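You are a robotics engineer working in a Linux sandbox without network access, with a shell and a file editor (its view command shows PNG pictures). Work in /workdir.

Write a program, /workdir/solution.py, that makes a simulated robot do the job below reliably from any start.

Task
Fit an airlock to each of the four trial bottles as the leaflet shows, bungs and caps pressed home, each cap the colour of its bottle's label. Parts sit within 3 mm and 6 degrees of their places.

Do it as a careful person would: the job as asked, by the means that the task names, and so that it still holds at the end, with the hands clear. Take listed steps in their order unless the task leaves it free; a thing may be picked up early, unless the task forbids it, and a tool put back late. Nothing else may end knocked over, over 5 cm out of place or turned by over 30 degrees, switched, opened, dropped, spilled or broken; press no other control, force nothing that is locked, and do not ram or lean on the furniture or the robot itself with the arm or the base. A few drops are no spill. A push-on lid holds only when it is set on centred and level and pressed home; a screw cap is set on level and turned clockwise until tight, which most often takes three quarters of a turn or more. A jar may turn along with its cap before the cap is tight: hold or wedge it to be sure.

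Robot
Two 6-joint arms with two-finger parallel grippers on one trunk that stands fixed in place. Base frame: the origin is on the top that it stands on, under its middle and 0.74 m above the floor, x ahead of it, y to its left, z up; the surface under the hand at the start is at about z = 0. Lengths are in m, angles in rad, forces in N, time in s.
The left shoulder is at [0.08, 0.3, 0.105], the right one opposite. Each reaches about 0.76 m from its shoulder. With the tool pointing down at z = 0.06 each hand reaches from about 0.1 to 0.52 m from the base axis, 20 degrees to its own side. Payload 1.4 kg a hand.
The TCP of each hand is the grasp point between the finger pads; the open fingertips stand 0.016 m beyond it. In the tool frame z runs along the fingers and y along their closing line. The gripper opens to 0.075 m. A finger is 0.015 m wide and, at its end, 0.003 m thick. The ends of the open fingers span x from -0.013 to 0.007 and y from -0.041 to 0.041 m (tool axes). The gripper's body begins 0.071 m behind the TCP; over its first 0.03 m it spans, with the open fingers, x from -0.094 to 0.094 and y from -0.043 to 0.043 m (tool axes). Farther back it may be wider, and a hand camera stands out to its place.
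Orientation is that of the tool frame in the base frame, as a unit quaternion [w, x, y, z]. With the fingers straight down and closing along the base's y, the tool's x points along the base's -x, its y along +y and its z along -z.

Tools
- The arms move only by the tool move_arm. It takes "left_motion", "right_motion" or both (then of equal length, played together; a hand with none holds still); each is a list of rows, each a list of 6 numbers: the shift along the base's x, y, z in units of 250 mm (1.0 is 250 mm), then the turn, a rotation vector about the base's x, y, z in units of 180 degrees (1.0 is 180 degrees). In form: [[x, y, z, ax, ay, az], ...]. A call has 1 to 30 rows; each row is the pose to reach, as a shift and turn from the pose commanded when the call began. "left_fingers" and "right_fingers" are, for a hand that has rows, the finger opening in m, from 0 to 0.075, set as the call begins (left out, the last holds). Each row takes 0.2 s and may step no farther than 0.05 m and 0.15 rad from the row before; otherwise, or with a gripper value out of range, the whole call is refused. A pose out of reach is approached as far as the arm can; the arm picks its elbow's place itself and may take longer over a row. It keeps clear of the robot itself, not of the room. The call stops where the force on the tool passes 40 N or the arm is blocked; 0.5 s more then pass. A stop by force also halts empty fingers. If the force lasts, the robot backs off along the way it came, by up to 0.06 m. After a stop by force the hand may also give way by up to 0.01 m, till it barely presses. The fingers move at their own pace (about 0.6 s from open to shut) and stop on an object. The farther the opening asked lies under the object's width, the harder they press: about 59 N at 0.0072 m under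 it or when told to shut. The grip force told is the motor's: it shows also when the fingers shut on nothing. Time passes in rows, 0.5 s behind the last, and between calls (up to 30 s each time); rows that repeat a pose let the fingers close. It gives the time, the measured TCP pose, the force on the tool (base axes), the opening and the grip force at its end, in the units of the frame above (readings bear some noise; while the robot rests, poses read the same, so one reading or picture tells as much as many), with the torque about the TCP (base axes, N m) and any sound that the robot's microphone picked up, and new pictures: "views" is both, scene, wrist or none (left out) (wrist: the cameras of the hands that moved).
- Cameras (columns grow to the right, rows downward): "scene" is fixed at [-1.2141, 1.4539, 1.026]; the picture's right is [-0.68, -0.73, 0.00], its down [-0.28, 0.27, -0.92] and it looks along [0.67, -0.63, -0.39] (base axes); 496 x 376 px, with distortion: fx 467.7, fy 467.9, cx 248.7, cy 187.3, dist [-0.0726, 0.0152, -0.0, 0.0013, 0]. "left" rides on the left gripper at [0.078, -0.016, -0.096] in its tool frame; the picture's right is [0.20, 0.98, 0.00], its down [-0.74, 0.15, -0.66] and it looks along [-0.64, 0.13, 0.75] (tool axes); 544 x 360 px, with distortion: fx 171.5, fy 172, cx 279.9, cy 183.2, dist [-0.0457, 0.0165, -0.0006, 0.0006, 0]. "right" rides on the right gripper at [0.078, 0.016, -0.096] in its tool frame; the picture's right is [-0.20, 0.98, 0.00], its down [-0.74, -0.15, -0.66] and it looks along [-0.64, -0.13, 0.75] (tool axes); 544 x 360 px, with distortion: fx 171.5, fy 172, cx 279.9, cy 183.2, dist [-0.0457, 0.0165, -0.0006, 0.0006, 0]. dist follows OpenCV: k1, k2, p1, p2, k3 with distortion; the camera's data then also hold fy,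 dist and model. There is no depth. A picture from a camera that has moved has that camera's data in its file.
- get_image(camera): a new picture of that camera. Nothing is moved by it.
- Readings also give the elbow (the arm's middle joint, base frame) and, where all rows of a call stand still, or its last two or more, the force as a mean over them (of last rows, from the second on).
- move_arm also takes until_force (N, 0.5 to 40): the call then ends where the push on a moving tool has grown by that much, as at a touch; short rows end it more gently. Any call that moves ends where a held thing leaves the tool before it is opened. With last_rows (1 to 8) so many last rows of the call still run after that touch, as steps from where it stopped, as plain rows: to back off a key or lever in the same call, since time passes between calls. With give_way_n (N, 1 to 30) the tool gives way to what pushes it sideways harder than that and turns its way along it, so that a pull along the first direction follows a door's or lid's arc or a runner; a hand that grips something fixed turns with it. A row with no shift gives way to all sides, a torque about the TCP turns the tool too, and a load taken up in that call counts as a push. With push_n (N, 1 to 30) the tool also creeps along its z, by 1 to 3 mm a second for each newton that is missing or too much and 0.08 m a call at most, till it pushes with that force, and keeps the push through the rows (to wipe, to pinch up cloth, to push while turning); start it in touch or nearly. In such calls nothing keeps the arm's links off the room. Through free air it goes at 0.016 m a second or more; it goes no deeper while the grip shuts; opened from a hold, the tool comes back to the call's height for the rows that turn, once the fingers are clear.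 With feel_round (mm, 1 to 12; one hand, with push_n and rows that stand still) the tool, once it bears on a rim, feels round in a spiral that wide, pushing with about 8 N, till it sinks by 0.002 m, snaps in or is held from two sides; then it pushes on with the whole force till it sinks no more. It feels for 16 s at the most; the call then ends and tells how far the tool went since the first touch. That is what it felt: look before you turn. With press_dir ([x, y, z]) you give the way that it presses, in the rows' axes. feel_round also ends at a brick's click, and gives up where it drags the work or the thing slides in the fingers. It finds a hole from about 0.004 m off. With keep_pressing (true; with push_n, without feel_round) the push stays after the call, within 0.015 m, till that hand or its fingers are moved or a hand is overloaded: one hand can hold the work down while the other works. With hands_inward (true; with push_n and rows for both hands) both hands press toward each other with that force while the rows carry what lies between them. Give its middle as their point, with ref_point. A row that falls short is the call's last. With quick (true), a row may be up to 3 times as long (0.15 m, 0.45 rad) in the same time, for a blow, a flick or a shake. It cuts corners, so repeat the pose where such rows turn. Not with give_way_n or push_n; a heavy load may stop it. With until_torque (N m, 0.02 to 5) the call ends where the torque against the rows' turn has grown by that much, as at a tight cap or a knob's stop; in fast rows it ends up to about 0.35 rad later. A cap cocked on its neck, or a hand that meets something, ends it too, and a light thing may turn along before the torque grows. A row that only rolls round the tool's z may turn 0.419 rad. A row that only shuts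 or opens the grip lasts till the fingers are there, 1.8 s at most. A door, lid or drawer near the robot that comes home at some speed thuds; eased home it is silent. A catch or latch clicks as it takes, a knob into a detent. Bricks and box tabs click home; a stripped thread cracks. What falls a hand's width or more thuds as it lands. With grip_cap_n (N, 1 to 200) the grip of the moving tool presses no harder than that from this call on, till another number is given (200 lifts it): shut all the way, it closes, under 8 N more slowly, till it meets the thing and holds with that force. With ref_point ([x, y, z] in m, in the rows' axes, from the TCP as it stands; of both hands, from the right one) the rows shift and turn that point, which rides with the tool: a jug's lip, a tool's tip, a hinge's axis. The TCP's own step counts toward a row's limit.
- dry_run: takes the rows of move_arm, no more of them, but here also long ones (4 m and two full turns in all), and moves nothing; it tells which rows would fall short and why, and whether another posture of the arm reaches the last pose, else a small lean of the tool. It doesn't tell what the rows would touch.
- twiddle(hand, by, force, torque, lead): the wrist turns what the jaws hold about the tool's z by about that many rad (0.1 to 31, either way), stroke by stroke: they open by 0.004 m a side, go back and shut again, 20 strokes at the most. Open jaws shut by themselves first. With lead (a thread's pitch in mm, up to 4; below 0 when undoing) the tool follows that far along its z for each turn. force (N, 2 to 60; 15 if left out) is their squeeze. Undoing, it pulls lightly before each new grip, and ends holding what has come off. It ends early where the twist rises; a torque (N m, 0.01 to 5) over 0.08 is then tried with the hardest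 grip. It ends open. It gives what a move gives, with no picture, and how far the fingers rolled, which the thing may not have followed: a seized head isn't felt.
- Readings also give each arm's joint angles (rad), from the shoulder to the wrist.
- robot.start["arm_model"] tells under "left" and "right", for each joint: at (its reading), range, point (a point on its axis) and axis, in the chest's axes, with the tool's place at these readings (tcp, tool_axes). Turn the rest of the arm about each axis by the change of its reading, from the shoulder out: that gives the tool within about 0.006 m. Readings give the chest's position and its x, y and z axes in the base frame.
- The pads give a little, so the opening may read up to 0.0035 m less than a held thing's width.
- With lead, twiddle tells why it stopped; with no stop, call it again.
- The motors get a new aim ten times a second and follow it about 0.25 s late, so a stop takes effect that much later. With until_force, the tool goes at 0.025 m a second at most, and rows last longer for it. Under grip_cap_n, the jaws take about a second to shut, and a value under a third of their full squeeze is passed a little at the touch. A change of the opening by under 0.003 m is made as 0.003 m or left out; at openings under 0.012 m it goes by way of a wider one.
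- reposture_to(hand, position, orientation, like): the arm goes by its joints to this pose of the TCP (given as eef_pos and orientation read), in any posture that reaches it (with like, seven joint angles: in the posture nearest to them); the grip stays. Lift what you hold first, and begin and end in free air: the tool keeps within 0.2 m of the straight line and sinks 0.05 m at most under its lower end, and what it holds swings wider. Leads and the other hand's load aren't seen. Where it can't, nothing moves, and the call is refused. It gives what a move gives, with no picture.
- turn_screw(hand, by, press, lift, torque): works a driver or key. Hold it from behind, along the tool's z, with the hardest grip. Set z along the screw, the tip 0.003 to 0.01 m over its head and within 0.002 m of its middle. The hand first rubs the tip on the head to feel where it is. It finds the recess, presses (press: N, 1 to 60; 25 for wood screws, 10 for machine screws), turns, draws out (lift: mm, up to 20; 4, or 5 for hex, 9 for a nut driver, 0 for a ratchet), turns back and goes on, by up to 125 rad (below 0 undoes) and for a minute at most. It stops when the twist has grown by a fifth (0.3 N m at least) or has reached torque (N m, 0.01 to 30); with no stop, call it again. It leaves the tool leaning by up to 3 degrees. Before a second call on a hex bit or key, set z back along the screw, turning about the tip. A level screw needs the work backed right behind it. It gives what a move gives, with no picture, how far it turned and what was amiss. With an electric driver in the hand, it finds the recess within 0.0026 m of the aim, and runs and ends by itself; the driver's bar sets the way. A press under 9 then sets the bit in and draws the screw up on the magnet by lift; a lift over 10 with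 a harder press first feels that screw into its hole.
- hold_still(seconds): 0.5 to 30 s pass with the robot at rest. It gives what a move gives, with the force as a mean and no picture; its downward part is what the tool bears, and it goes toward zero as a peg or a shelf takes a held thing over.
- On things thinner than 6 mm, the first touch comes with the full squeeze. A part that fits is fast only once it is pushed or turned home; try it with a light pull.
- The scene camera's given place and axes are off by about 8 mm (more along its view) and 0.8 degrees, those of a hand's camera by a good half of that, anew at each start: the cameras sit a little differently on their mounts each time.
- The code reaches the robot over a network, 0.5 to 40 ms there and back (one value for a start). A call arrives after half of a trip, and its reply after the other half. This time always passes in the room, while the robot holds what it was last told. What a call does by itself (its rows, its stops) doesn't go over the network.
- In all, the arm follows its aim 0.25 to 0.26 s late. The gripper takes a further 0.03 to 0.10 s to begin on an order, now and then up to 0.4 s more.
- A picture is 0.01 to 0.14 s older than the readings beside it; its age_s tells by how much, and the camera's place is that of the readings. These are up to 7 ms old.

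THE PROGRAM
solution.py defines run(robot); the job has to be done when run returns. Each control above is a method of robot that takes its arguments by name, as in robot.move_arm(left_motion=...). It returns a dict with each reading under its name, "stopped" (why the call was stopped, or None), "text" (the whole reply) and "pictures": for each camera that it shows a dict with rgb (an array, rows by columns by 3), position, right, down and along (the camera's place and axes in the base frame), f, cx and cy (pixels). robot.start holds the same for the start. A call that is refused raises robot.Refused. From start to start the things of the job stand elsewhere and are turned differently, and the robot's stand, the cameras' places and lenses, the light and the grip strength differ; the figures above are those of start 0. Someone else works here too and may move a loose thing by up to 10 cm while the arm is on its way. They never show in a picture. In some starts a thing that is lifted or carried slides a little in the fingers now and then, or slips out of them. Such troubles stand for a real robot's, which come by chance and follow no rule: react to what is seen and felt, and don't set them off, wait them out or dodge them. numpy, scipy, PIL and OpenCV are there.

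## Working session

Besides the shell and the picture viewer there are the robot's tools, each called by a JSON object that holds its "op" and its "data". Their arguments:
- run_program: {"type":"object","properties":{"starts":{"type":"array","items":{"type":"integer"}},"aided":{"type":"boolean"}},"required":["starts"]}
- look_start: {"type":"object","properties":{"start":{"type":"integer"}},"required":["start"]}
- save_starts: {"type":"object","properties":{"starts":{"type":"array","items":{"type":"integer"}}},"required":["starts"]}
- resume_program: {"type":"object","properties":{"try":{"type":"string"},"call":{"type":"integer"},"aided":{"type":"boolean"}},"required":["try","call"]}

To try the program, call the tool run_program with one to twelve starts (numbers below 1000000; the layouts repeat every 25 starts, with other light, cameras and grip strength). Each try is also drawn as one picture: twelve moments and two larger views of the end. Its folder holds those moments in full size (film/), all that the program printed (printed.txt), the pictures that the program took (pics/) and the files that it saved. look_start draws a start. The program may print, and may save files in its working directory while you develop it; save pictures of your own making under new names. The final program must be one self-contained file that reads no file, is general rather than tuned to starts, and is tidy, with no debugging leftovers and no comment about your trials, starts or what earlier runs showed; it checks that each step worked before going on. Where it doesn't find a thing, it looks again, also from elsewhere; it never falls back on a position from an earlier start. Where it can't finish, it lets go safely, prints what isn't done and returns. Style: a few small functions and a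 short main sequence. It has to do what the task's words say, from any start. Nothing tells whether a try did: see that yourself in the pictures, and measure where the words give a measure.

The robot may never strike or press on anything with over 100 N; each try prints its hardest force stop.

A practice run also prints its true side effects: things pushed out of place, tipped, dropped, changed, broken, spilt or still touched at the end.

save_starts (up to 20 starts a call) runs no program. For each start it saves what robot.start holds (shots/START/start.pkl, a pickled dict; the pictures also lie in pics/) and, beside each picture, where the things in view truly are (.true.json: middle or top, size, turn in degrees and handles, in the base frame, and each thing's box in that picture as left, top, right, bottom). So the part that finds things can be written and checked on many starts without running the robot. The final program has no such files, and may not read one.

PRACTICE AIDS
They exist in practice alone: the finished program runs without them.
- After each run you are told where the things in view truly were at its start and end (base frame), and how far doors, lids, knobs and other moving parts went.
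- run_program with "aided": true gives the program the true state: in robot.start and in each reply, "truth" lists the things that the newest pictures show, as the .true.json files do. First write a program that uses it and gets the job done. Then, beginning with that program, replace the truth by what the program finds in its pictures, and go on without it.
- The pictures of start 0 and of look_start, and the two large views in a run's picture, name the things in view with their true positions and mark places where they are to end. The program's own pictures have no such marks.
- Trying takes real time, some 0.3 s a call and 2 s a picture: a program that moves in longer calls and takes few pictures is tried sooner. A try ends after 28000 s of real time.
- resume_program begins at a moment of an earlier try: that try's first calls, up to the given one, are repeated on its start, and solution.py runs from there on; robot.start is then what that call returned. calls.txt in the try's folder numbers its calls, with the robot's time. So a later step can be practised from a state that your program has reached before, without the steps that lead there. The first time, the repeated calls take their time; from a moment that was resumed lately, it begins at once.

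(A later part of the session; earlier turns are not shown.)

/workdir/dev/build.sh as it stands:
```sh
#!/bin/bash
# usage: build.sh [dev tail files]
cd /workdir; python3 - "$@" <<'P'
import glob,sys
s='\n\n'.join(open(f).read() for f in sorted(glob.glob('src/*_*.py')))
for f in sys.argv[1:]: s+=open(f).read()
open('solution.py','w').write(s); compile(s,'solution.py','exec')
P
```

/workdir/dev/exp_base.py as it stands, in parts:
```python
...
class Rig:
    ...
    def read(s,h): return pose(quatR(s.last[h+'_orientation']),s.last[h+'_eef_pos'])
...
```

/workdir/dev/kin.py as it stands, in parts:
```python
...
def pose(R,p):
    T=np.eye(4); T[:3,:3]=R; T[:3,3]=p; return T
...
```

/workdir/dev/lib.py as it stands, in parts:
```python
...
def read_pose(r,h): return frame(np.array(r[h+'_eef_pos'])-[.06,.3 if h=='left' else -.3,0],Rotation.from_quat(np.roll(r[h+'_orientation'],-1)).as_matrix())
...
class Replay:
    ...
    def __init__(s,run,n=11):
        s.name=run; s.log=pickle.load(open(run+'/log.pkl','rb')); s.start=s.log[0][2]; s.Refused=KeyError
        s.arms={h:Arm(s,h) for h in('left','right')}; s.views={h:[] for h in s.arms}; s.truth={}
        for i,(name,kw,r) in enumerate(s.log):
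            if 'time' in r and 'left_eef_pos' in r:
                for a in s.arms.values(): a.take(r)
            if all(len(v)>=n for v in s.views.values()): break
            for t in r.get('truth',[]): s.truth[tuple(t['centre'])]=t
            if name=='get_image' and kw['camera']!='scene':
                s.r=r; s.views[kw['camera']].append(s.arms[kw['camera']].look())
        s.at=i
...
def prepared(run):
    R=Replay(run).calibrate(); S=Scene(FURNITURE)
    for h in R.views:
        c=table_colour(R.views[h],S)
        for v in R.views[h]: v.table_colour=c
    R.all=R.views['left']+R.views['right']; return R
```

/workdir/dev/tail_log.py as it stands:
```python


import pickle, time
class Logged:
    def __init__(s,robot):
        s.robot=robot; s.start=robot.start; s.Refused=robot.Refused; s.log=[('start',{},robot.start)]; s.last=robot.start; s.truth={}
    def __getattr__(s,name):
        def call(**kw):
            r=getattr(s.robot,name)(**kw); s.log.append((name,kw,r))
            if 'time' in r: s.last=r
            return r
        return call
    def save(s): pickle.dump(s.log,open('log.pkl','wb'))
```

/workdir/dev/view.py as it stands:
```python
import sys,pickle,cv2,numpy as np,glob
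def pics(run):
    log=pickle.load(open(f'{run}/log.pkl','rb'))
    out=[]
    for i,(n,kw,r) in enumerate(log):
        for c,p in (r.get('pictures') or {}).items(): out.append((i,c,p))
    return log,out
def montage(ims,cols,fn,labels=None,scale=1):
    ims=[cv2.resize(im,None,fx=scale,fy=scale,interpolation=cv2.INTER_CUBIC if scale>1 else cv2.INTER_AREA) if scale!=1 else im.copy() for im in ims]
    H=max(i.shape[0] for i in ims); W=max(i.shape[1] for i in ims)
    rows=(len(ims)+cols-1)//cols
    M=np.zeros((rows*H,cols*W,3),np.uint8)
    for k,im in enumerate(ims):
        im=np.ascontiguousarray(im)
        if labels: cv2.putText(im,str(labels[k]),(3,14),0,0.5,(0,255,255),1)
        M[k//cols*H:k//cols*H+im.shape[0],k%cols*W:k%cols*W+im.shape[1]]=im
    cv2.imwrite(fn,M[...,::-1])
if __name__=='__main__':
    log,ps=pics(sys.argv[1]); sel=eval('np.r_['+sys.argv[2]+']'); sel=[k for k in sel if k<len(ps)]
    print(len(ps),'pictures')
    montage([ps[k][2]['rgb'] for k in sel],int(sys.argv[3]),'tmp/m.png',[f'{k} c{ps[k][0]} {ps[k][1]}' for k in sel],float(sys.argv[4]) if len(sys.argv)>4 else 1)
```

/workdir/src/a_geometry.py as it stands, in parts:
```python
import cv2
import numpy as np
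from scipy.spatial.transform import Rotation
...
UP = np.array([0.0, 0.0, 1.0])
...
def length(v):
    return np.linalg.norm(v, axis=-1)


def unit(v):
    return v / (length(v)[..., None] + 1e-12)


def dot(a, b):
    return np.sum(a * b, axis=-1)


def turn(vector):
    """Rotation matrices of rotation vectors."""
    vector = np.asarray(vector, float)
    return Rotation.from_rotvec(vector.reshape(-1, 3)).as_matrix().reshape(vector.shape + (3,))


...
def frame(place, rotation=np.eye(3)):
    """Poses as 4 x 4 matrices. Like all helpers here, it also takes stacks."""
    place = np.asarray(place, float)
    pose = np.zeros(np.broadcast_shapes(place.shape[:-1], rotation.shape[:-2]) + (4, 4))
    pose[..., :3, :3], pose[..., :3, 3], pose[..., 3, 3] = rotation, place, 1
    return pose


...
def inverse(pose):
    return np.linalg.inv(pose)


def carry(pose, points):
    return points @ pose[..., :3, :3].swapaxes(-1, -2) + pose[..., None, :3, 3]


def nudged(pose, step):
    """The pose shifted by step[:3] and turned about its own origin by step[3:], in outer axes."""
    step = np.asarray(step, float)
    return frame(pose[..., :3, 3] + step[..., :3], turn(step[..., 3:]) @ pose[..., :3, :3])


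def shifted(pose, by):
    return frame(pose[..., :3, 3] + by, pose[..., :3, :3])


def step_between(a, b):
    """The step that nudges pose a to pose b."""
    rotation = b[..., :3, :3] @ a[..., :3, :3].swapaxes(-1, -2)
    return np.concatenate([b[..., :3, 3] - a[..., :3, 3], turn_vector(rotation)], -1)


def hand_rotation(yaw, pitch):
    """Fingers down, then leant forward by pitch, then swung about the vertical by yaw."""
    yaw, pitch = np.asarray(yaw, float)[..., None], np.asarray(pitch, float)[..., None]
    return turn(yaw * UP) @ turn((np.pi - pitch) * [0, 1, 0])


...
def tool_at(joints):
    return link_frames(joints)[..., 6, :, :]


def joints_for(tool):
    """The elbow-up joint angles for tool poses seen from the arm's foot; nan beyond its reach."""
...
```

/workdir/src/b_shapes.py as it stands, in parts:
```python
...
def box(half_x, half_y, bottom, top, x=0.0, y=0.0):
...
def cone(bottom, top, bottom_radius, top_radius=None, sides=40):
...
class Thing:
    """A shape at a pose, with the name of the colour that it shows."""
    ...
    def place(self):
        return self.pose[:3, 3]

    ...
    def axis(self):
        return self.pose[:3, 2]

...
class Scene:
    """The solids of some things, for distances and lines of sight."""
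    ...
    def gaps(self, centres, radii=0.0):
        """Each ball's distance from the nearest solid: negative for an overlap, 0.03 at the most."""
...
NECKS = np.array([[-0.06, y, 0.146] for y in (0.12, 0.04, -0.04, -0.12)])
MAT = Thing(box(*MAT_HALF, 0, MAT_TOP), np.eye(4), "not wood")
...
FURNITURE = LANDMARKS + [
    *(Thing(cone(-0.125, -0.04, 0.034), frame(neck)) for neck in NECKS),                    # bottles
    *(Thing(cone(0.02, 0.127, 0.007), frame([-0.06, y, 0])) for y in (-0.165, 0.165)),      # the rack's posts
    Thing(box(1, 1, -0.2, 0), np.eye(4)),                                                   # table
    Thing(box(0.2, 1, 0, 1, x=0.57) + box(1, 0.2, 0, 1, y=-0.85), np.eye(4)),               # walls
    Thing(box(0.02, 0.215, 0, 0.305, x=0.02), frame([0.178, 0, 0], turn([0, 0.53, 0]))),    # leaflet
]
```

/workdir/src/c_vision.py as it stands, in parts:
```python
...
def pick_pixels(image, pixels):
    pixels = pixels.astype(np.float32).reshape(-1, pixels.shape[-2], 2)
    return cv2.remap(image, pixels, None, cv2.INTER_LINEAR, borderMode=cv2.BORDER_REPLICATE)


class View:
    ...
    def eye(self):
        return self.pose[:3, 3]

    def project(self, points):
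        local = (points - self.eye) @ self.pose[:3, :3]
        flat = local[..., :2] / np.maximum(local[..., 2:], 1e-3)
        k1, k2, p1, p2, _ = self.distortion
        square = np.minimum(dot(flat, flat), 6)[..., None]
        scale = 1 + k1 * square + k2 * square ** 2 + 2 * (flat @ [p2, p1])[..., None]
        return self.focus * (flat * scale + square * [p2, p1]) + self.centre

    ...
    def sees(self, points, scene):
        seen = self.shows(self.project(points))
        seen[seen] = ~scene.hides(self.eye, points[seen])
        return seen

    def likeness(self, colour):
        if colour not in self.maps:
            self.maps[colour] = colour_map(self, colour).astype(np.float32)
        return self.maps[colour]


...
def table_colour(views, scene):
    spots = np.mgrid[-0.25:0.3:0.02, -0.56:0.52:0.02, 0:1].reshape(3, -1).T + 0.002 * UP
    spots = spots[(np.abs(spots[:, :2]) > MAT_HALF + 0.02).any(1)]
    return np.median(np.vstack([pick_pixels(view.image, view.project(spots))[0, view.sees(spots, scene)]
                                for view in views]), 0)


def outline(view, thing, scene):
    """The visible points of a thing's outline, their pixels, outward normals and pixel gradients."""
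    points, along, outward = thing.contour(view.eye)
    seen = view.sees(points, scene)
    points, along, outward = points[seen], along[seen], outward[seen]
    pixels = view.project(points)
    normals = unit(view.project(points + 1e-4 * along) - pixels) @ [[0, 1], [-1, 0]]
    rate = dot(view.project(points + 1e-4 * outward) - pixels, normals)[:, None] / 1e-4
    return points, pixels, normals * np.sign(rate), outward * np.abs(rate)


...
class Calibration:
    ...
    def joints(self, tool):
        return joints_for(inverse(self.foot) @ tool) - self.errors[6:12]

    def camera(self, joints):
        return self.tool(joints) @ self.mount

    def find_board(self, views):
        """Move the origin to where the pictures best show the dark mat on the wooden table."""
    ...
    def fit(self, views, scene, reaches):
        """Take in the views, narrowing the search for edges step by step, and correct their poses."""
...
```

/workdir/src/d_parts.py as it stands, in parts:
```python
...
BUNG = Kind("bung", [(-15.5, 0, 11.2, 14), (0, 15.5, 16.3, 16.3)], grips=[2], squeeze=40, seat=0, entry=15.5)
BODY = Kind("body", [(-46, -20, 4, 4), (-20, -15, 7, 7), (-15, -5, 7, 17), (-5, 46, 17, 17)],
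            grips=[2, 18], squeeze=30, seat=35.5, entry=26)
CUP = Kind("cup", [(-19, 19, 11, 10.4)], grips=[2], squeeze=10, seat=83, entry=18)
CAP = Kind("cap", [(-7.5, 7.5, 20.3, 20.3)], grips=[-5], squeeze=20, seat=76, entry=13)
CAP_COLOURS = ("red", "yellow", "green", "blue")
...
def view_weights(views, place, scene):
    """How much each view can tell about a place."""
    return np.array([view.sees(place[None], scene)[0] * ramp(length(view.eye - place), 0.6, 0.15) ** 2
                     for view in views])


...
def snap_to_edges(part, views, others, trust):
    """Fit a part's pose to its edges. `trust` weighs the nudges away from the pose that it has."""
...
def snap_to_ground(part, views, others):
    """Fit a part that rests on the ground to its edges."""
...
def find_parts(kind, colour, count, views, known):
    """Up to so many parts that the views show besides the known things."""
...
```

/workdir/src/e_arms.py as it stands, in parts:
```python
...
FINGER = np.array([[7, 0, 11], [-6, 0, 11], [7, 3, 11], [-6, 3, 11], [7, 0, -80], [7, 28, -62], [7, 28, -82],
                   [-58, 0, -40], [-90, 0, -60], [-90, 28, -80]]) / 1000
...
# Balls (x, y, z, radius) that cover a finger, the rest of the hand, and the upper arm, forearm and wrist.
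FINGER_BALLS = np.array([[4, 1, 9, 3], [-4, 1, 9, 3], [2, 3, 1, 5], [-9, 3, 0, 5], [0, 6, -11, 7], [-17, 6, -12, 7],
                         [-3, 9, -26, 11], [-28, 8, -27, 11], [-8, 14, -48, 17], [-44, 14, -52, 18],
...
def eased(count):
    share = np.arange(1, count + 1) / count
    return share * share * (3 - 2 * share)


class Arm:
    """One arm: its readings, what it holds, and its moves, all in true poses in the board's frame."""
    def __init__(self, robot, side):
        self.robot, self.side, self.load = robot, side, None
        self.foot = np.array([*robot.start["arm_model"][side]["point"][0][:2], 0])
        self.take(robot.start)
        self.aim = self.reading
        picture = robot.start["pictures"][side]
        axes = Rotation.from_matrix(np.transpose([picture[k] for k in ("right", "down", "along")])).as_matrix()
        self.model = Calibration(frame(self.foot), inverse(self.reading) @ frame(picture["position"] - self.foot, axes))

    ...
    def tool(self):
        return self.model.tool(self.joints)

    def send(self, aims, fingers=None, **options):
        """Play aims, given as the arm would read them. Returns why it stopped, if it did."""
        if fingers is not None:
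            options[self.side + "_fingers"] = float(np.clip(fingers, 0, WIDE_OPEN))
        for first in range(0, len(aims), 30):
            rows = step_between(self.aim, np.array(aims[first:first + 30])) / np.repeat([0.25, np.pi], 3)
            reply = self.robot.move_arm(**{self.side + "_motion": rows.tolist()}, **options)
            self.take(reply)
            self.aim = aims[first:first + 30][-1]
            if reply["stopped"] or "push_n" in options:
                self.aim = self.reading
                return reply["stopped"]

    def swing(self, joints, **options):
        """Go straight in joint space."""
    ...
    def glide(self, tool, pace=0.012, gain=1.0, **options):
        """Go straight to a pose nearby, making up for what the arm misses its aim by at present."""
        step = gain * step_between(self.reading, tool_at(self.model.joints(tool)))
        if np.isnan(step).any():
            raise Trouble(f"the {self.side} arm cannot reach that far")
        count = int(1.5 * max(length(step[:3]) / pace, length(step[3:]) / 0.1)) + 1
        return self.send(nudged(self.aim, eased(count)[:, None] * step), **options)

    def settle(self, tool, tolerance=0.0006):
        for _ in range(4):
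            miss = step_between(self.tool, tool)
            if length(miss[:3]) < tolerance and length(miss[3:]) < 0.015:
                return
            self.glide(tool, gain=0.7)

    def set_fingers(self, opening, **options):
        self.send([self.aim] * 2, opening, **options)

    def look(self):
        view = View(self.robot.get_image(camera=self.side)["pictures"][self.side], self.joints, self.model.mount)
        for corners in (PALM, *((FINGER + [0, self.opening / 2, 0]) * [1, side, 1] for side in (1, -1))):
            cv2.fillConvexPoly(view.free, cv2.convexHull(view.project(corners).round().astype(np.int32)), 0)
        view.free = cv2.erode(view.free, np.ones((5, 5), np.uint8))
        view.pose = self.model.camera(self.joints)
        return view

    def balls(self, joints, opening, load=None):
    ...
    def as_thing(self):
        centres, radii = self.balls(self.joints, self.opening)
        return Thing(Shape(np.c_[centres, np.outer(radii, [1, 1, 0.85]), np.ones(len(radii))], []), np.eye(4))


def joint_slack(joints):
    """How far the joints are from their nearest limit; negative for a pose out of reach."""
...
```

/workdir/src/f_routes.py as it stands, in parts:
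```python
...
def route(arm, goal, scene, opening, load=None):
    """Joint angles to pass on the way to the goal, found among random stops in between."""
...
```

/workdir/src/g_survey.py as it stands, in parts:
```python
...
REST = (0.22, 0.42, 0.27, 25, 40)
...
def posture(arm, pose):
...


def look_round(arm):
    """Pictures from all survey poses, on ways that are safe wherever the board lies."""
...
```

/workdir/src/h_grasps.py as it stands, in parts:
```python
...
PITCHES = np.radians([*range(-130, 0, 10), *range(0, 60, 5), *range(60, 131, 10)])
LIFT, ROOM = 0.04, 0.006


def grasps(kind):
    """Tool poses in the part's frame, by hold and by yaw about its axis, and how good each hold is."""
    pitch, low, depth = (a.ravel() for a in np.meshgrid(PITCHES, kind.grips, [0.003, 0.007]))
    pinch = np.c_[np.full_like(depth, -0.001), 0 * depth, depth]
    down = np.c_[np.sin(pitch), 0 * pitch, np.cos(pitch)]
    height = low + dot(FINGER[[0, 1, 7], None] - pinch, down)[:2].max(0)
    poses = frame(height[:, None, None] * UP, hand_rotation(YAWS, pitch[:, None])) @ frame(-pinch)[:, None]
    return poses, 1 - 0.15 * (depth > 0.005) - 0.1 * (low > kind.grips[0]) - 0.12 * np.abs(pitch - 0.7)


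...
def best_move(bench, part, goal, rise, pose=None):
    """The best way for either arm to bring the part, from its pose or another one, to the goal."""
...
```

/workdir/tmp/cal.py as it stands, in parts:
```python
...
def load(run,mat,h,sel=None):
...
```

View /workdir/tmp/m.png

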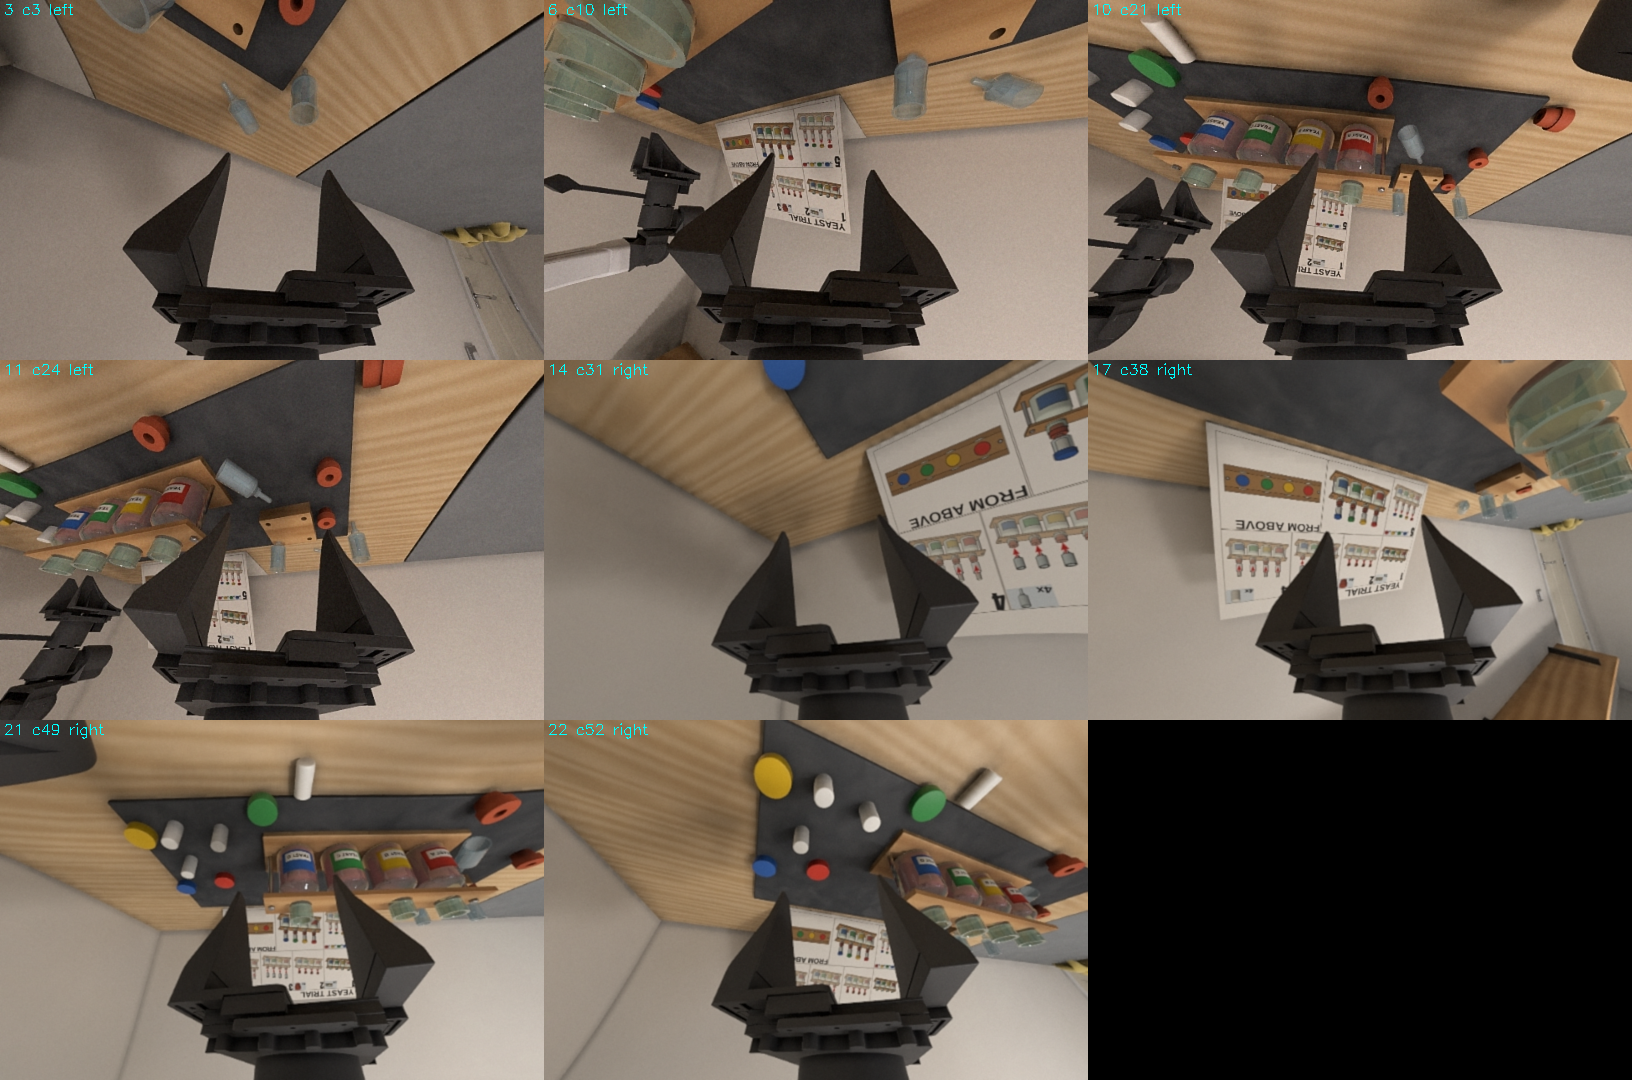

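```bash
cd /workdir
python3 - <<'E'
import re
s=open('src/b_shapes.py').read()
s=s.replace('''    Thing(box(0.02, 0.215, 0, 0.305, x=0.02), frame([0.178, 0, 0], turn([0, 0.53, 0]))),    # leaflet
]''',''']
LEAFLET = Thing(box(0.02, 0.215, 0, 0.305, x=0.02), frame([0.178, 0, 0], turn([0, 0.53, 0])))''')
open('src/b_shapes.py','w').write(s)
s=open('src/c_vision.py').read()
s=s.replace('''def outline(view''','''def find_leaflet(views, scene):
    """Slide the leaflet along the mat until its lower corners part it from the wood behind it."""
    slides, score = np.arange(-0.25, 0.25, 0.005), 0
    for side, height, view in itertools.product((-1, 1), (0.01, 0.02, 0.03), views):
        inner, outer = (carry(LEAFLET.pose, np.array([[0, y + side * half, height] for y in slides]))
                        for half in (0.203, 0.223))
        wood = [pick_pixels(view.likeness("wood"), view.project(points))[0] for points in (inner, outer)]
        score = score + (wood[1] - wood[0]) * view.sees(inner, scene) * view.sees(outer, scene)
    return Thing(LEAFLET.shape, shifted(LEAFLET.pose, [0, slides[np.argmax(score)], 0]))


def outline(view''')
open('src/c_vision.py','w').write(s)
s=open('src/a_geometry.py').read()
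s=s.replace('import cv2\n','import itertools\n\nimport cv2\n')
open('src/a_geometry.py','w').write(s)
E
cat > tmp/leaf2.py <<'E'
import sys; sys.path.insert(0,'dev')
from lib import *
for run in sorted(glob.glob('runs/00[78]*')):
    R=prepared(run); print(run[-3:],find_leaflet(R.all,Scene(FURNITURE)).place[1].round(3),end=' | ',flush=True)
E
python3 tmp/leaf2.py
```

```text
100 -0.005 | 101 0.045 | 103 -0.01 | 105 -0.01 | 102 0.06 | 104 -0.01 | 106 -0.015 | 107 -0.005 | 108 -0.01 | 109 -0.015 | 110 -0.01 | 111 0.12 | 112 -0.005 | 113 -0.01 | 114 -0.005 | 115 -0.115 | 
```

```bash
cd /workdir && sed -i 's/LEAFLET = Thing(box(0.02, 0.215/LEAFLET = Thing(box(0.02, 0.225/' src/b_shapes.py && cat > src/i_bench.py <<'E'
# ---------------------------------------------------------------------------- the bench


class Bench:
    """What is known of the arms, the furniture and the parts."""

    def __init__(self, robot):
        self.arms = [Arm(robot, "left"), Arm(robot, "right")]
        self.fixtures, self.views, self.loose, self.fitted = list(FURNITURE), [], [], []

    def survey(self):
        scene = Scene(FURNITURE)
        for arm in self.arms:
            views = look_round(arm)
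            self.take_bearings(arm, views)
        self.fixtures.append(find_leaflet(self.views, scene))

    def take_bearings(self, arm, views):
        scene = Scene(FURNITURE)
        arm.model.find_board(views)
        arm.model.fit(views, scene, [28, 22, 16, 12, 9, 6, 4, 3, 2, 2])
        arm.table_colour = table_colour(views, scene)
        for view in views:
            view.table_colour = arm.table_colour
        self.views += views
        foot = arm.model.foot[:3, 3] * [1, 1, 0]
        self.fixtures.append(Thing(cone(0, 0.15, 0.055) + box(0.045, 0.105, 0, 0.025), frame(foot)))
        self.fixtures.append(Thing(cone(0, 0.9, 0.04), frame(foot - arm.foot)))

    def things(self, arm, without=None):
        """All that the arm can run into."""
        parts = [part for part in self.loose + self.fitted if part is not without]
        return self.fixtures + parts + [other.as_thing() for other in self.arms if other is not arm]

    def go(self, arm, joints):
        for stop in route(arm, joints, Scene(self.things(arm)), arm.opening, arm.load_balls()):
            arm.swing(stop)

    def look(self, arm):
        view = arm.look()
        arm.model.fit([view], Scene(self.things(arm) + arm.held()), [4, 3, 2, 2])
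        return view
E
python3 - <<'E'
s=open('/workdir/src/e_arms.py').read()
s=s.replace('''        self.robot, self.side, self.load = robot, side, None
''','''        self.robot, self.side, self.table_colour = robot, side, None
        self.load, self.grip = None, None
''')
s=s.replace('''        view.pose = self.model.camera(self.joints)
        return view
''','''        view.pose, view.table_colour = self.model.camera(self.joints), self.table_colour
        return view

    def held(self):
        """The part in the fingers, if any, at its present pose."""
        if self.load:
            self.load.pose = self.tool @ self.grip
        return [self.load] if self.load else []

    def load_balls(self):
        if self.load:
            balls = self.load.kind.balls
            return np.c_[carry(self.grip, balls[:, :3]), balls[:, 3]]
''')
open('/workdir/src/e_arms.py','w').write(s)
E
cat > dev/tail_log.py <<'E'


import pickle, time, os, glob
np.set_printoptions(precision=1,suppress=True,linewidth=190)
SC=np.r_[[1000]*3,[57.3]*3]
class Logged:
    def __init__(s,robot):
        s.robot=robot; s.start=robot.start; s.Refused=robot.Refused; s.log=[('start',{},robot.start)]; s.last=robot.start; s.truth=robot.start.get('truth',[]); s.base=0
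    def __getattr__(s,name):
        def call(**kw):
            r=getattr(s.robot,name)(**kw); s.log.append((name,kw,r))
            if 'time' in r: s.last=r
            if r.get('truth'): s.truth=r['truth']
            return r
        return call
    @property
    def n(s): return s.base+len(s.log)-1
    def save(s): pickle.dump(s.log,open('log.pkl','wb'))
class _P(pickle.Pickler):
    def persistent_id(s,o):
        if isinstance(o,Logged): return 'robot'
        if isinstance(o,type) and globals().get(o.__name__) is o: return o.__name__
        if isinstance(o,Kind): return o.name.upper()
        if isinstance(o,np.ndarray) and o.dtype==np.float32 and o.shape==(360,544): return 'map'
def checkpoint(bench,extra=None):
    robot=bench.arms[0].robot; keep=[(v,v.image) for v in bench.views]
    for v,im in keep: v.image=im.astype(np.float16)
    _P(open(f'cp{robot.n}.pkl','wb')).dump((bench,extra))
    for v,im in keep: v.image=im
def restore(robot,run,n):
    class U(pickle.Unpickler):
        def persistent_load(s,k): return robot if k=='robot' else None if k=='map' else globals()[k]
    bench,extra=U(open(f'/workdir/runs/{run}/cp{n}.pkl','rb')).load()
    if robot is not None: robot.base=n
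    for v in bench.views: v.maps={}; v.image=v.image.astype(np.float32)
    return bench,extra
def board_origin(bench):
    a=bench.arms[0]; m=a.foot-a.model.foot[:3,3]
    return np.array([min((.305,.355),key=lambda x:abs(x-m[0])),min((-.05,0,.05),key=lambda y:abs(y-m[1])),0])
def true_near(bench,part):
    "error (mm) of the part's place against the newest truth, true tilt, own tilt"
    T=[t for t in bench.arms[0].robot.truth if t['name'].endswith(part.kind.name)]
    if not T: return None
    o=board_origin(bench); t=min(T,key=lambda t:length(np.array(t['centre'])-o-part.place))
    return f"err {(part.place+o-t['centre'])*1000} tilt {np.degrees(np.arccos(part.axis[2].clip(-1,1))):.1f}/{t['tilt']} true {(np.array(t['centre'])-o)*1000}"
def force(arm): r=arm.robot.last; return np.array(r[arm.side+'_wrist_force'])
def gripf(arm): return arm.robot.last[arm.side+'_gripper_force']
E
cat > dev/e5.py <<'E'
def body(robot):
    bench=Bench(robot); bench.survey()
    for kind,col,n in [(CAP,c,1) for c in CAP_COLOURS]+[(BUNG,'bung',4),(CUP,'cup',4),(BODY,'body',4)]:
        bench.loose+=find_parts(kind,col,n,bench.views,bench.loose)
    print(len(bench.loose),'parts; call',robot.n); checkpoint(bench)
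    for p in bench.loose: print(p.colour,p.place*1000,p.axis)
    # fingertip test
    for arm,spot in zip(bench.arms,([0.07,0.13,0],[0.07,-0.13,0])):
        arm.set_fingers(0.03)
        sc=Scene(bench.things(arm)); best=None
        for x in np.arange(-.14,.14,.02):
          for y in np.arange(.1,.36,.02)*np.sign(spot[1]):
            for yaw in (0,-1,1):
                T=frame([x,y,.05],hand_rotation(yaw,0)); j=arm.model.joints(T)
                if joint_slack(j)>.15:
                    c=Scene([t for t in bench.things(arm) if t is not MAT and t is not FURNITURE[-2]]).gaps(*arm.balls(arm.model.joints(shifted(T,-.03*UP)),.03)).min()
                    if best is None or c>best[0]: best=c,T
        T=best[1]; bench.go(arm,arm.model.joints(T)); bench.look(arm); arm.settle(shifted(T,-0.015*UP))
        for i in range(9):
            st=arm.send([shifted(arm.aim,-0.003*UP)]*3); print(arm.side,f'z {arm.tool[2,3]*1000-9:.1f}',force(arm),st)
            if st: break
        arm.glide(T); bench.go(arm,posture(arm,REST))
def run(robot):
    robot=Logged(robot)
    try: body(robot)
    finally: robot.save()
E
dev/build.sh dev/tail_log.py dev/e5.py
```

```text
(no output)
```

{"op": "run_program", "data": {"starts": [100], "aided": true}}

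```text
start 100: the program ran to its end; ended at 158 s after 91 calls; force stops 0; side effects: none; picture: runs/009_start100/film.png
truly, at the start (base frame, m): airlock body middle [0.222, 0.349, 0.026], turned 114.0 degrees; inner cup middle [0.2, -0.14, 0.028], turned -4.0 degrees; airlock body middle [0.388, 0.338, 0.026], turned 116.0 degrees; inner cup middle [0.216, -0.195, 0.028], turned 38.0 degrees; airlock body middle [0.491, 0.381, 0.026], turned -9.0 degrees; inner cup middle [0.372, -0.251, 0.028], turned -95.0 degrees; airlock body middle [0.525, 0.288, 0.046], turned -82.0 degrees; inner cup middle [0.273, -0.201, 0.028], turned 163.0 degrees; bored bung middle [0.17, 0.3, 0.016], turned -94.0 degrees; red airlock cap middle [0.484, -0.393, 0.013], turned -30.0 degrees; bored bung middle [0.261, 0.232, 0.025], turned 80.0 degrees; yellow airlock cap middle [0.277, -0.386, 0.015], turned 110.0 degrees; bored bung middle [0.325, 0.375, 0.025], turned 72.0 degrees; green airlock cap middle [0.278, -0.292, 0.017], turned -125.0 degrees; bored bung middle [0.349, 0.279, 0.025], turned 17.0 degrees; blue airlock cap middle [0.369, -0.335, 0.017], turned -32.0 degrees
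truly, at the end (base frame, m): airlock body middle [0.221, 0.351, 0.026], turned 114.0 degrees; inner cup middle [0.2, -0.14, 0.028], turned -4.0 degrees; airlock body middle [0.387, 0.34, 0.026], turned 116.0 degrees; inner cup middle [0.216, -0.195, 0.028], turned 38.0 degrees; airlock body middle [0.487, 0.382, 0.025], turned -9.0 degrees; airlock body middle [0.525, 0.288, 0.046], turned -82.0 degrees; inner cup middle [0.273, -0.201, 0.028], turned 163.0 degrees; bored bung middle [0.17, 0.3, 0.016], turned -94.0 degrees; red airlock cap middle [0.484, -0.393, 0.013], turned -30.0 degrees; bored bung middle [0.261, 0.232, 0.025], turned 80.0 degrees; yellow airlock cap middle [0.277, -0.387, 0.015], turned 110.0 degrees; bored bung middle [0.325, 0.375, 0.025], turned 72.0 degrees; green airlock cap middle [0.278, -0.292, 0.017], turned -125.0 degrees; bored bung middle [0.349, 0.279, 0.025], turned 17.0 degrees; blue airlock cap middle [0.369, -0.335, 0.017], turned -32.0 degrees
16 parts; call 55
red [ 129.7 -392.9   12.7] [ 0.  -0.3  1. ]
yellow [ -78.1 -387.1   14.8] [-0.  -0.4  0.9]
green [ -78.  -292.9   17.8] [-0.1  0.   1. ]
blue [  13.8 -336.9   23.9] [ 0.3 -0.2  0.9]
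bung [-185.1  299.8   17.2] [-1.   0.  -0.1]
bung [-95.3 232.5  25.5] [ 0.1 -0.1  1. ]
bung [-31.7 375.   26.4] [ 0.2 -0.1  1. ]
bung [ -6.3 279.3  25.7] [ 0.1 -0.1  1. ]
cup [  16.6 -250.    28.8] [-0.   0.1 -1. ]
cup [ -82.2 -200.7   28.5] [ 0.   0.1 -1. ]
cup [-156.5 -139.4   28.6] [-0.1  0.  -1. ]
cup [-140.8 -194.6   28.4] [-0.  0. -1.]
body [ 32.9 338.   26.1] [ 0.9  0.4 -0. ]
body [-133.3  349.4   26.1] [ 0.9  0.4 -0. ]
body [172.6 288.1  46.1] [-0.  0.  1.]
body [137.  382.1  24.6] [-0.3 -0.9  0.3]
left z 23.7 [ 0.8  0.  -0.3] None
left z 20.7 [ 1.3 -0.9  0.7] None
left z 18.8 [0.  0.9 0.5] None
left z 15.9 [-0.3  0.1  1.2] None
left z 14.3 [ 0.3 -1.   2.5] None
left z 14.2 [ 1.5 -0.9  3.4] None
left z 14.1 [0.9 0.1 4.8] None
left z 14.1 [1.7 0.3 6.1] None
left z 13.9 [1.7 1.1 8.4] None
right z 21.8 [-0.3  0.  -0.5] None
right z 20.8 [0.7 0.2 0.9] None
right z 17.3 [-0.1  0.7  0.9] None
right z 14.1 [0.  0.  0.4] None
right z 12.9 [-0.4  0.1  1.8] None
right z 12.8 [0.7 0.2 3.5] None
right z 12.6 [ 0.7 -0.1  5.2] None
right z 12.5 [ 0.6 -0.1  6.5] None
right z 12.2 [2.  1.3 8.2] None
```

```bash
cd /workdir && cat >> dev/lib.py <<'E'
def jacobian(q):
    T=tool_at(q); return np.array([step_between(T,tool_at(q+1e-5*e))/1e-5 for e in np.eye(6)]).T
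E
cat > tmp/kp.py <<'E'
import sys; sys.path.insert(0,'dev')
from lib import *
np.set_printoptions(precision=3)
log=pickle.load(open(sys.argv[1]+'/log.pkl','rb')); aim={h:read_pose(log[0][2],h) for h in('left','right')}
for i,(n,kw,r) in enumerate(log):
    for h in aim:
        if n=='move_arm' and h+'_motion' in kw:
            aim[h]=nudged(aim[h],np.array(kw[h+'_motion'][-1])*np.repeat([.25,np.pi],3)); T=read_pose(r,h); q=joints_for(T)
            if i>=int(sys.argv[2]) and r[h+'_wrist_force'][2]>2: print(i,h,'dq',joints_for(aim[h])-q,'tau',-jacobian(q).T@np.r_[r[h+'_wrist_force'],r[h+'_torque']],r[h+'_wrist_force'],r[h+'_torque'])
print(log[70][2]['text'])
E
python3 tmp/kp.py runs/009_start100 56
```

```text
67 left dq [-0.     0.004  0.011 -0.011  0.     0.003] tau [ 0.287  0.959  0.724  0.072 -0.216  0.042] [0.3, -1.0, 2.5] [0.05, 0.04, 0.01]
68 left dq [-0.001  0.011  0.012 -0.014 -0.001  0.002] tau [ 0.014  1.351  1.214  0.28  -0.172  0.085] [1.5, -0.9, 3.4] [0.06, 0.08, 0.01]
69 left dq [-0.     0.014  0.018 -0.024 -0.001  0.003] tau [-0.204  1.82   1.268  0.044 -0.106  0.019] [0.9, 0.1, 4.8] [0.07, 0.07, -0.01]
70 left dq [-0.001  0.019  0.023 -0.032 -0.002  0.002] tau [-0.463  2.362  1.76   0.178 -0.057  0.075] [1.7, 0.3, 6.1] [0.1, 0.07, 0.02]
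71 left dq [-0.001  0.022  0.03  -0.041 -0.002  0.002] tau [-0.688  3.115  2.1   -0.029 -0.039 -0.004] [1.7, 1.1, 8.4] [0.14, 0.17, -0.04]
86 right dq [-0.001  0.01   0.015 -0.02  -0.001 -0.005] tau [ 0.028  1.208  0.918  0.019 -0.067  0.013] [0.7, 0.2, 3.5] [0.03, 0.04, -0.01]
87 right dq [-0.002  0.014  0.02  -0.03  -0.001 -0.003] tau [ 0.118  1.738  1.198 -0.104 -0.057  0.03 ] [0.7, -0.1, 5.2] [0.11, 0.11, 0.0]
88 right dq [-0.001  0.019  0.025 -0.038 -0.001 -0.004] tau [ 0.096  2.163  1.435 -0.176 -0.093  0.037] [0.6, -0.1, 6.5] [0.1, 0.11, 0.01]
89 right dq [ 0.001  0.022  0.031 -0.047 -0.001 -0.003] tau [-0.196  2.867  2.342  0.19   0.041  0.05 ] [2.0, 1.3, 8.2] [0.15, 0.15, 0.0]
time: 123.5
left_eef_pos: [0.4162, 0.1021, 0.0246]
left_orientation: [-0.01, -0.495, 0.869, 0.005]
left_wrist_force: [1.7, 0.3, 6.1]
left_mean force: [0.66, 0.41, 6.42]
left_torque: [0.1, 0.07, 0.02]
left_gripper_width: 0.0298
left_gripper_force: 0.5
left_joint angles: [0.396, 0.604, 0.0, 1.44, 1.117, 1.562, 1.431]
left_elbow: [0.2169, 0.2341, 0.322]
right_eef_pos: [0.2191, -0.4213, 0.2677]
right_orientation: [0.331, 0.205, 0.918, -0.074]
right_wrist_force: [-0.2, 0.6, -0.4]
right_mean force: [-0.28, -0.15, 0.12]
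right_torque: [-0.04, 0.04, -0.01]
right_gripper_width: 0.0749
right_gripper_force: 0.1
right_joint angles: [-0.766, -0.546, 0.0, 1.712, 1.311, 1.367, -0.257]
right_elbow: [-0.0241, -0.2189, 0.331]
left joints allow a turn about the tool's z of: [3.665, -0.524]
chest position: [0.0001, -0.0001, 0.1051]
chest axes: [[1.0, 0.0, 0.0001], [0.0, 1.0, 0.0], [-0.0001, 0.0, 1.0]]
```

```bash
cd /workdir && python3 - <<'E'
s=open('/workdir/src/e_arms.py').read()
s=s.replace('''FINGER_BALLS = np.array([[4, 1, 9, 3], [-4, 1, 9, 3], [2, 3, 1, 5], [-9, 3, 0, 5],''','''FINGER_BALLS = np.array([[4, 1, 11, 3], [-4, 1, 11, 3], [2, 3, 2, 5], [-9, 3, 1, 5],''')
open('/workdir/src/e_arms.py','w').write(s)
s=open('/workdir/src/h_grasps.py').read()
s=s.replace('''    pinch = np.c_[np.full_like(depth, -0.001), 0 * depth, depth]''','''    pinch = np.c_[np.full_like(depth, -0.001), 0 * depth, depth]''')
s=s.replace("dot(FINGER[[0, 1, 7], None] - pinch, down)[:2].max(0)","dot(FINGERTIP[:, None] - pinch, down).max(0)")
s=s.replace("LIFT, ROOM = 0.04, 0.006\n","LIFT, ROOM = 0.04, 0.006\nFINGERTIP = np.array([[0.007, 0, 0.013], [-0.006, 0, 0.013]])\n")
open('/workdir/src/h_grasps.py','w').write(s)
E
cat > dev/e6.py <<'E'
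def show(arm,tag):
    print(f'{tag:10s} c{arm.robot.n} part',arm.held()[0].place*1000 if arm.load else arm.tool[:3,3]*1000,'tilt',arm.load.axis[:2]*57.3 if arm.load else '','F',force(arm),f'w {arm.opening*1000:.1f} g {gripf(arm):.0f}')
def snap_in_hand(bench,arm,views,sp=(.003,.001,.003,.03,.1,.03)):
    part=arm.held()[0]; R=np.kron(np.eye(2),arm.tool[:3,:3])
    snap_to_edges(part,views,bench.things(arm),R@np.diag(np.array(sp)**-2.)@R.T)
    old=arm.grip; arm.grip=inverse(arm.tool)@part.pose; print('  grip change',step_between(old,arm.grip)*SC,true_near(bench,part))
def take(bench,move):
    arm,part=move.arm,move.part
    bench.go(arm,arm.model.joints(shifted(part.pose@move.grasp,LIFT*UP))); arm.set_fingers(2*(part.kind.radius+ROOM))
    view=bench.look(arm); print('  before',true_near(bench,part))
    w=view_weights(bench.views,part.place,Scene(FURNITURE))
    snap_to_ground(part,[view]+[bench.views[i] for i in np.argsort(-w)[:3]],bench.things(arm,part)); print('  after ',true_near(bench,part))
    tool=part.pose@move.grasp
    arm.glide(shifted(tool,.006*UP)); arm.settle(tool); show(arm,'at part')
    bench.loose.remove(part); arm.load,arm.grip=part,inverse(arm.tool)@part.pose
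    arm.send([arm.aim]*7,0,grip_cap_n=part.kind.squeeze); show(arm,'closed')
    arm.grip[1,3]=0
    arm.glide(shifted(arm.tool,LIFT*UP)); show(arm,'lifted')
    snap_in_hand(bench,arm,[bench.look(arm)])
def down_of(arm):
    return unit(tool_at(arm.model.joints(shifted(arm.tool,-0.01*UP)))[:3,3]-arm.reading[:3,3])
def placing_tool(arm,move,part_place):
    "tool pose that puts the held part upright at the place, near the planned hand rotation"
    rot=(move.goal@move.placing)[:3,:3]; axis=rot@arm.grip[:3,2]
    rot=turn(np.cross(axis,UP))@rot
    return frame(part_place-rot@arm.grip[:3,3],rot)
def body(robot):
    bench,_=restore(robot,'009_start100',55)
    goal=frame(NECKS[3]+BUNG.seat*UP); t=time.time()
    moves=[best_move(bench,p,goal,0.035) for p in bench.loose if p.kind is BUNG]
    print([m and (m.arm.side,round(m.merit,2)) for m in moves],time.time()-t)
    move=max([m for m in moves if m and m.part.axis[2]>.9],key=lambda m:m.merit); arm=move.arm
    print('pitch',np.degrees(np.arccos(-move.grasp[2,2])),move.grasp[:3,3]*1000)
    take(bench,move)
    top=goal[:3,3]+BUNG.entry*UP
    bench.go(arm,arm.model.joints(placing_tool(arm,move,top+.015*UP))); show(arm,'above')
    snap_in_hand(bench,arm,[bench.look(arm)])
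    arm.settle(placing_tool(arm,move,top+.004*UP)); show(arm,'settled')
    snap_in_hand(bench,arm,[bench.look(arm)])
    arm.settle(placing_tool(arm,move,top+.003*UP)); show(arm,'settled')
    checkpoint(bench,move); print('cp',robot.n)
    for k in range(6):
        arm.send([shifted(arm.aim,.004*down_of(arm))]*2); show(arm,'down')
    for f in (5,10,20,30):
        arm.send([arm.aim]*12,push_n=f,press_dir=down_of(arm).tolist()); show(arm,f'push {f}'); print(robot.last['text'].split('left_eef')[0][:300]) if f==5 else 0
        bench.look(arm); print(true_near(bench,arm.load))
    arm.set_fingers(0.045); show(arm,'opened')
    arm.glide(shifted(arm.tool,.03*UP)); bench.look(arm); print(true_near(bench,arm.load))
def run(robot):
    robot=Logged(robot)
    try: body(robot)
    finally: robot.save()
E
dev/build.sh dev/tail_log.py dev/e6.py
```

```text
(no output)
```

{"op": "resume_program", "data": {"try": "runs/009_start100", "call": 55, "aided": true}}

```text
start 100: the program ran to its end; ended at 142 s after 40 calls; force stops 0; side effects: air stand is still touched; air bung1 is still touched; picture: runs/010_start100/film.png
truly, at the start (base frame, m): airlock body middle [0.222, 0.349, 0.026], turned 114.0 degrees; inner cup middle [0.2, -0.14, 0.028], turned -4.0 degrees; airlock body middle [0.388, 0.338, 0.026], turned 116.0 degrees; inner cup middle [0.216, -0.195, 0.028], turned 38.0 degrees; airlock body middle [0.491, 0.381, 0.026], turned -9.0 degrees; inner cup middle [0.372, -0.251, 0.028], turned -95.0 degrees; airlock body middle [0.525, 0.288, 0.046], turned -82.0 degrees; inner cup middle [0.273, -0.201, 0.028], turned 163.0 degrees; bored bung middle [0.17, 0.3, 0.016], turned -94.0 degrees; red airlock cap middle [0.484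, -0.393, 0.013], turned -30.0 degrees; bored bung middle [0.261, 0.232, 0.025], turned 80.0 degrees; yellow airlock cap middle [0.277, -0.386, 0.015], turned 110.0 degrees; bored bung middle [0.325, 0.375, 0.025], turned 72.0 degrees; green airlock cap middle [0.278, -0.292, 0.017], turned -125.0 degrees; bored bung middle [0.349, 0.279, 0.025], turned 17.0 degrees; blue airlock cap middle [0.369, -0.335, 0.017], turned -32.0 degrees
truly, at the end (base frame, m): airlock body middle [0.221, 0.351, 0.026], turned 114.0 degrees; inner cup middle [0.2, -0.14, 0.028], turned -4.0 degrees; airlock body middle [0.387, 0.34, 0.026], turned 116.0 degrees; inner cup middle [0.216, -0.195, 0.028], turned 38.0 degrees; airlock body middle [0.487, 0.382, 0.025], turned -9.0 degrees; inner cup middle [0.372, -0.251, 0.028], turned -95.0 degrees; airlock body middle [0.525, 0.288, 0.046], turned -82.0 degrees; inner cup middle [0.273, -0.201, 0.028], turned 163.0 degrees; bored bung middle [0.17, 0.3, 0.016], turned -94.0 degrees; red airlock cap middle [0.484, -0.393, 0.013], turned -30.0 degrees; bored bung middle [0.295, -0.12, 0.146], turned 81.0 degrees; yellow airlock cap middle [0.277, -0.387, 0.015], turned 110.0 degrees; bored bung middle [0.325, 0.375, 0.025], turned 72.0 degrees; green airlock cap middle [0.278, -0.292, 0.017], turned -124.0 degrees; bored bung middle [0.349, 0.279, 0.025], turned 17.0 degrees; blue airlock cap middle [0.369, -0.335, 0.017], turned -32.0 degrees
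[None, ('left', np.float64(1.0)), ('left', np.float64(1.0)), ('left', np.float64(1.0))] 0.4304070472717285
pitch 40.00000000000001 [ 0.5  2.7 16.5]
  before err [-1.3  0.5  0.5] tilt 5.7/0 true [-94. 232.  25.]
  after  err [-0.6  0.3 -0.6] tilt 0.0/0 true [-94. 232.  25.]
at part    c63 part [-94.9 234.8  40.5] tilt  F [ 0.6 -0.5  0.1] w 45.1 g 0
closed     c64 part [-94.5 232.1  24.4] tilt [0.2 0. ] F [ 0.9 -0.1  0.3] w 26.9 g 31
lifted     c65 part [-95.4 231.5  61. ] tilt [0.3 0. ] F [-0.3  1.4 -0.7] w 26.9 g 31
  grip change [-0.3 -0.4  0.1 -0.3 -1.5  0.2] err [-0.9 -0.7  0.3] tilt 1.5/0 true [-95. 232.  61.]
above      c68 part [ -59.9 -119.4  178.6] tilt [-0.3 -0.1] F [ 0.1  1.9 -1.6] w 26.6 g 34
  grip change [ 0.6 -0.2  0.2 -0.3  1.3  0.3] err [-1.2 -1.3  0.6] tilt 1.7/2 true [ -59. -118.  177.]
settled    c73 part [ -59.8 -120.   164.5] tilt [ 0.  -0.2] F [-0.4 -0.2 -0.6] w 26.6 g 34
  grip change [-0.5 -0.2  0.4 -0.3 -0.2  0.2] err [ 0.4 -0.6  0.4] tilt 0.3/1 true [ -61. -120.  164.]
settled    c78 part [ -60.  -119.   165.8] tilt [ 0.1 -0.1] F [-0.9  1.4 -1.1] w 26.6 g 34
cp 78
down       c79 part [ -59.  -120.2  160.8] tilt [0.1 0. ] F [ 2.  -2.3  1.2] w 26.6 g 34
down       c80 part [ -59.3 -120.7  154. ] tilt [ 0.3 -0.3] F [ 0.7 -0.4  1.1] w 26.6 g 34
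down       c81 part [ -60.4 -121.3  150.8] tilt [ 0.5 -0.1] F [ 1.1 -1.3  0.2] w 30.4 g 36
down       c82 part [ -59.8 -121.4  147.9] tilt [0.4 0.1] F [ 0.6 -2.   2.5] w 30.7 g 38
down       c83 part [ -60.  -121.6  147.7] tilt [0.1 0.4] F [ 1.1 -0.2  2.2] w 30.7 g 38
down       c84 part [ -60.4 -121.7  147.4] tilt [-0.   0.8] F [ 1.  -0.3  2.9] w 30.7 g 38
push 5     c85 part [ -60.6 -121.5  146.8] tilt [-0.6  1.5] F [0.2 1.3 5.3] w 30.7 g 38
time: 130.7

err [-0.6 -1.5 -0.2] tilt 1.6/1 true [ -60. -120.  147.]
push 10    c87 part [ -61.7 -122.4  146.1] tilt [-1.   3.2] F [-1.   3.   8.4] w 30.7 g 38
err [-1.7 -2.4 -0.9] tilt 3.3/3 true [ -60. -120.  147.]
push 20    c89 part [ -61.8 -124.1  143.1] tilt [-1.1  6.1] F [-0.9  6.1 16.5] w 30.7 g 39
err [-1.8 -4.1 -2.9] tilt 6.2/0 true [ -60. -120.  146.]
push 30    c91 part [ -61.6 -126.3  137. ] tilt [-0.7  9.6] F [-2.2 15.1 25.1] w 30.7 g 38
err [-1.6 -6.3 -9. ] tilt 9.7/0 true [ -60. -120.  146.]
opened     c93 part [ -55.9 -129.8  137.5] tilt [-1.7 10.9] F [-2.7 14.  22.6] w 45.1 g 1
err [ 4.  -8.8 -3.2] tilt 9.7/0 true [ -60. -120.  146.]
```

```bash
cd /workdir
python3 - <<'E'
s=open('/workdir/dev/e6.py').read()
open('/workdir/dev/eh.py','w').write(s[:s.index('def body')]+s[s.index('def run('):])
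E
cat > dev/e7.py <<'E'
def jacobian(q):
    T=tool_at(q); return np.array([step_between(T,tool_at(q+1e-5*e))/1e-5 for e in np.eye(6)]).T
def body(robot):
    bench,move=restore(robot,'010_start100',78); arm=move.arm
    for k in range(5): arm.send([shifted(arm.aim,.004*down_of(arm))]*2)
    show(arm,'down'); KP=np.array([80,80,80,10,10,10.]); q0=arm.joints.copy(); D=[]
    lever=arm.reading[:3,:3]@arm.grip[:3,3]; dn=down_of(arm)
    def apply(dq,tag):
        a=tool_at(q0+dq); st=step_between(arm.aim,a)
        arm.send(list(nudged(arm.aim,eased(6)[:,None]*st))+[a]*5); r=robot.last
        W=np.r_[r['left_mean force'],r['left_torque']]; D.append((q0+dq-arm.joints,-jacobian(arm.joints).T@W))
        print(tag,'dq',D[-1][0]*100,'tau',D[-1][1],'F',W[:3],'moved',step_between(tool_at(q0),arm.reading)*SC)
    for f in (5,10,15,20,25):
        F=f*dn; apply(jacobian(q0).T@np.r_[F,np.cross(lever,F)]/KP,f'f{f}')
        bench.look(arm); print(true_near(bench,arm.held()[0]))
    F=8*dn; base=jacobian(q0).T@np.r_[F,np.cross(lever,F)]/KP
    for j,a in enumerate([.03,.02,.02,.1,.1,.06]):
        for sg in(1,-1): apply(base+sg*a*np.eye(6)[j],f'j{j}')
    apply(0*base,'zero')
    X=np.array([d[0] for d in D]); Y=np.array([d[1] for d in D]); print('KP',[np.polyfit(X[:,j],Y[:,j],1).round(2).tolist() for j in range(6)])
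    arm.set_fingers(0.045); show(arm,'opened')
    arm.glide(shifted(arm.tool,.03*UP)); bench.look(arm); print(true_near(bench,arm.load))
E
dev/build.sh dev/tail_log.py dev/eh.py dev/e7.py
```

```text
(no output)
```

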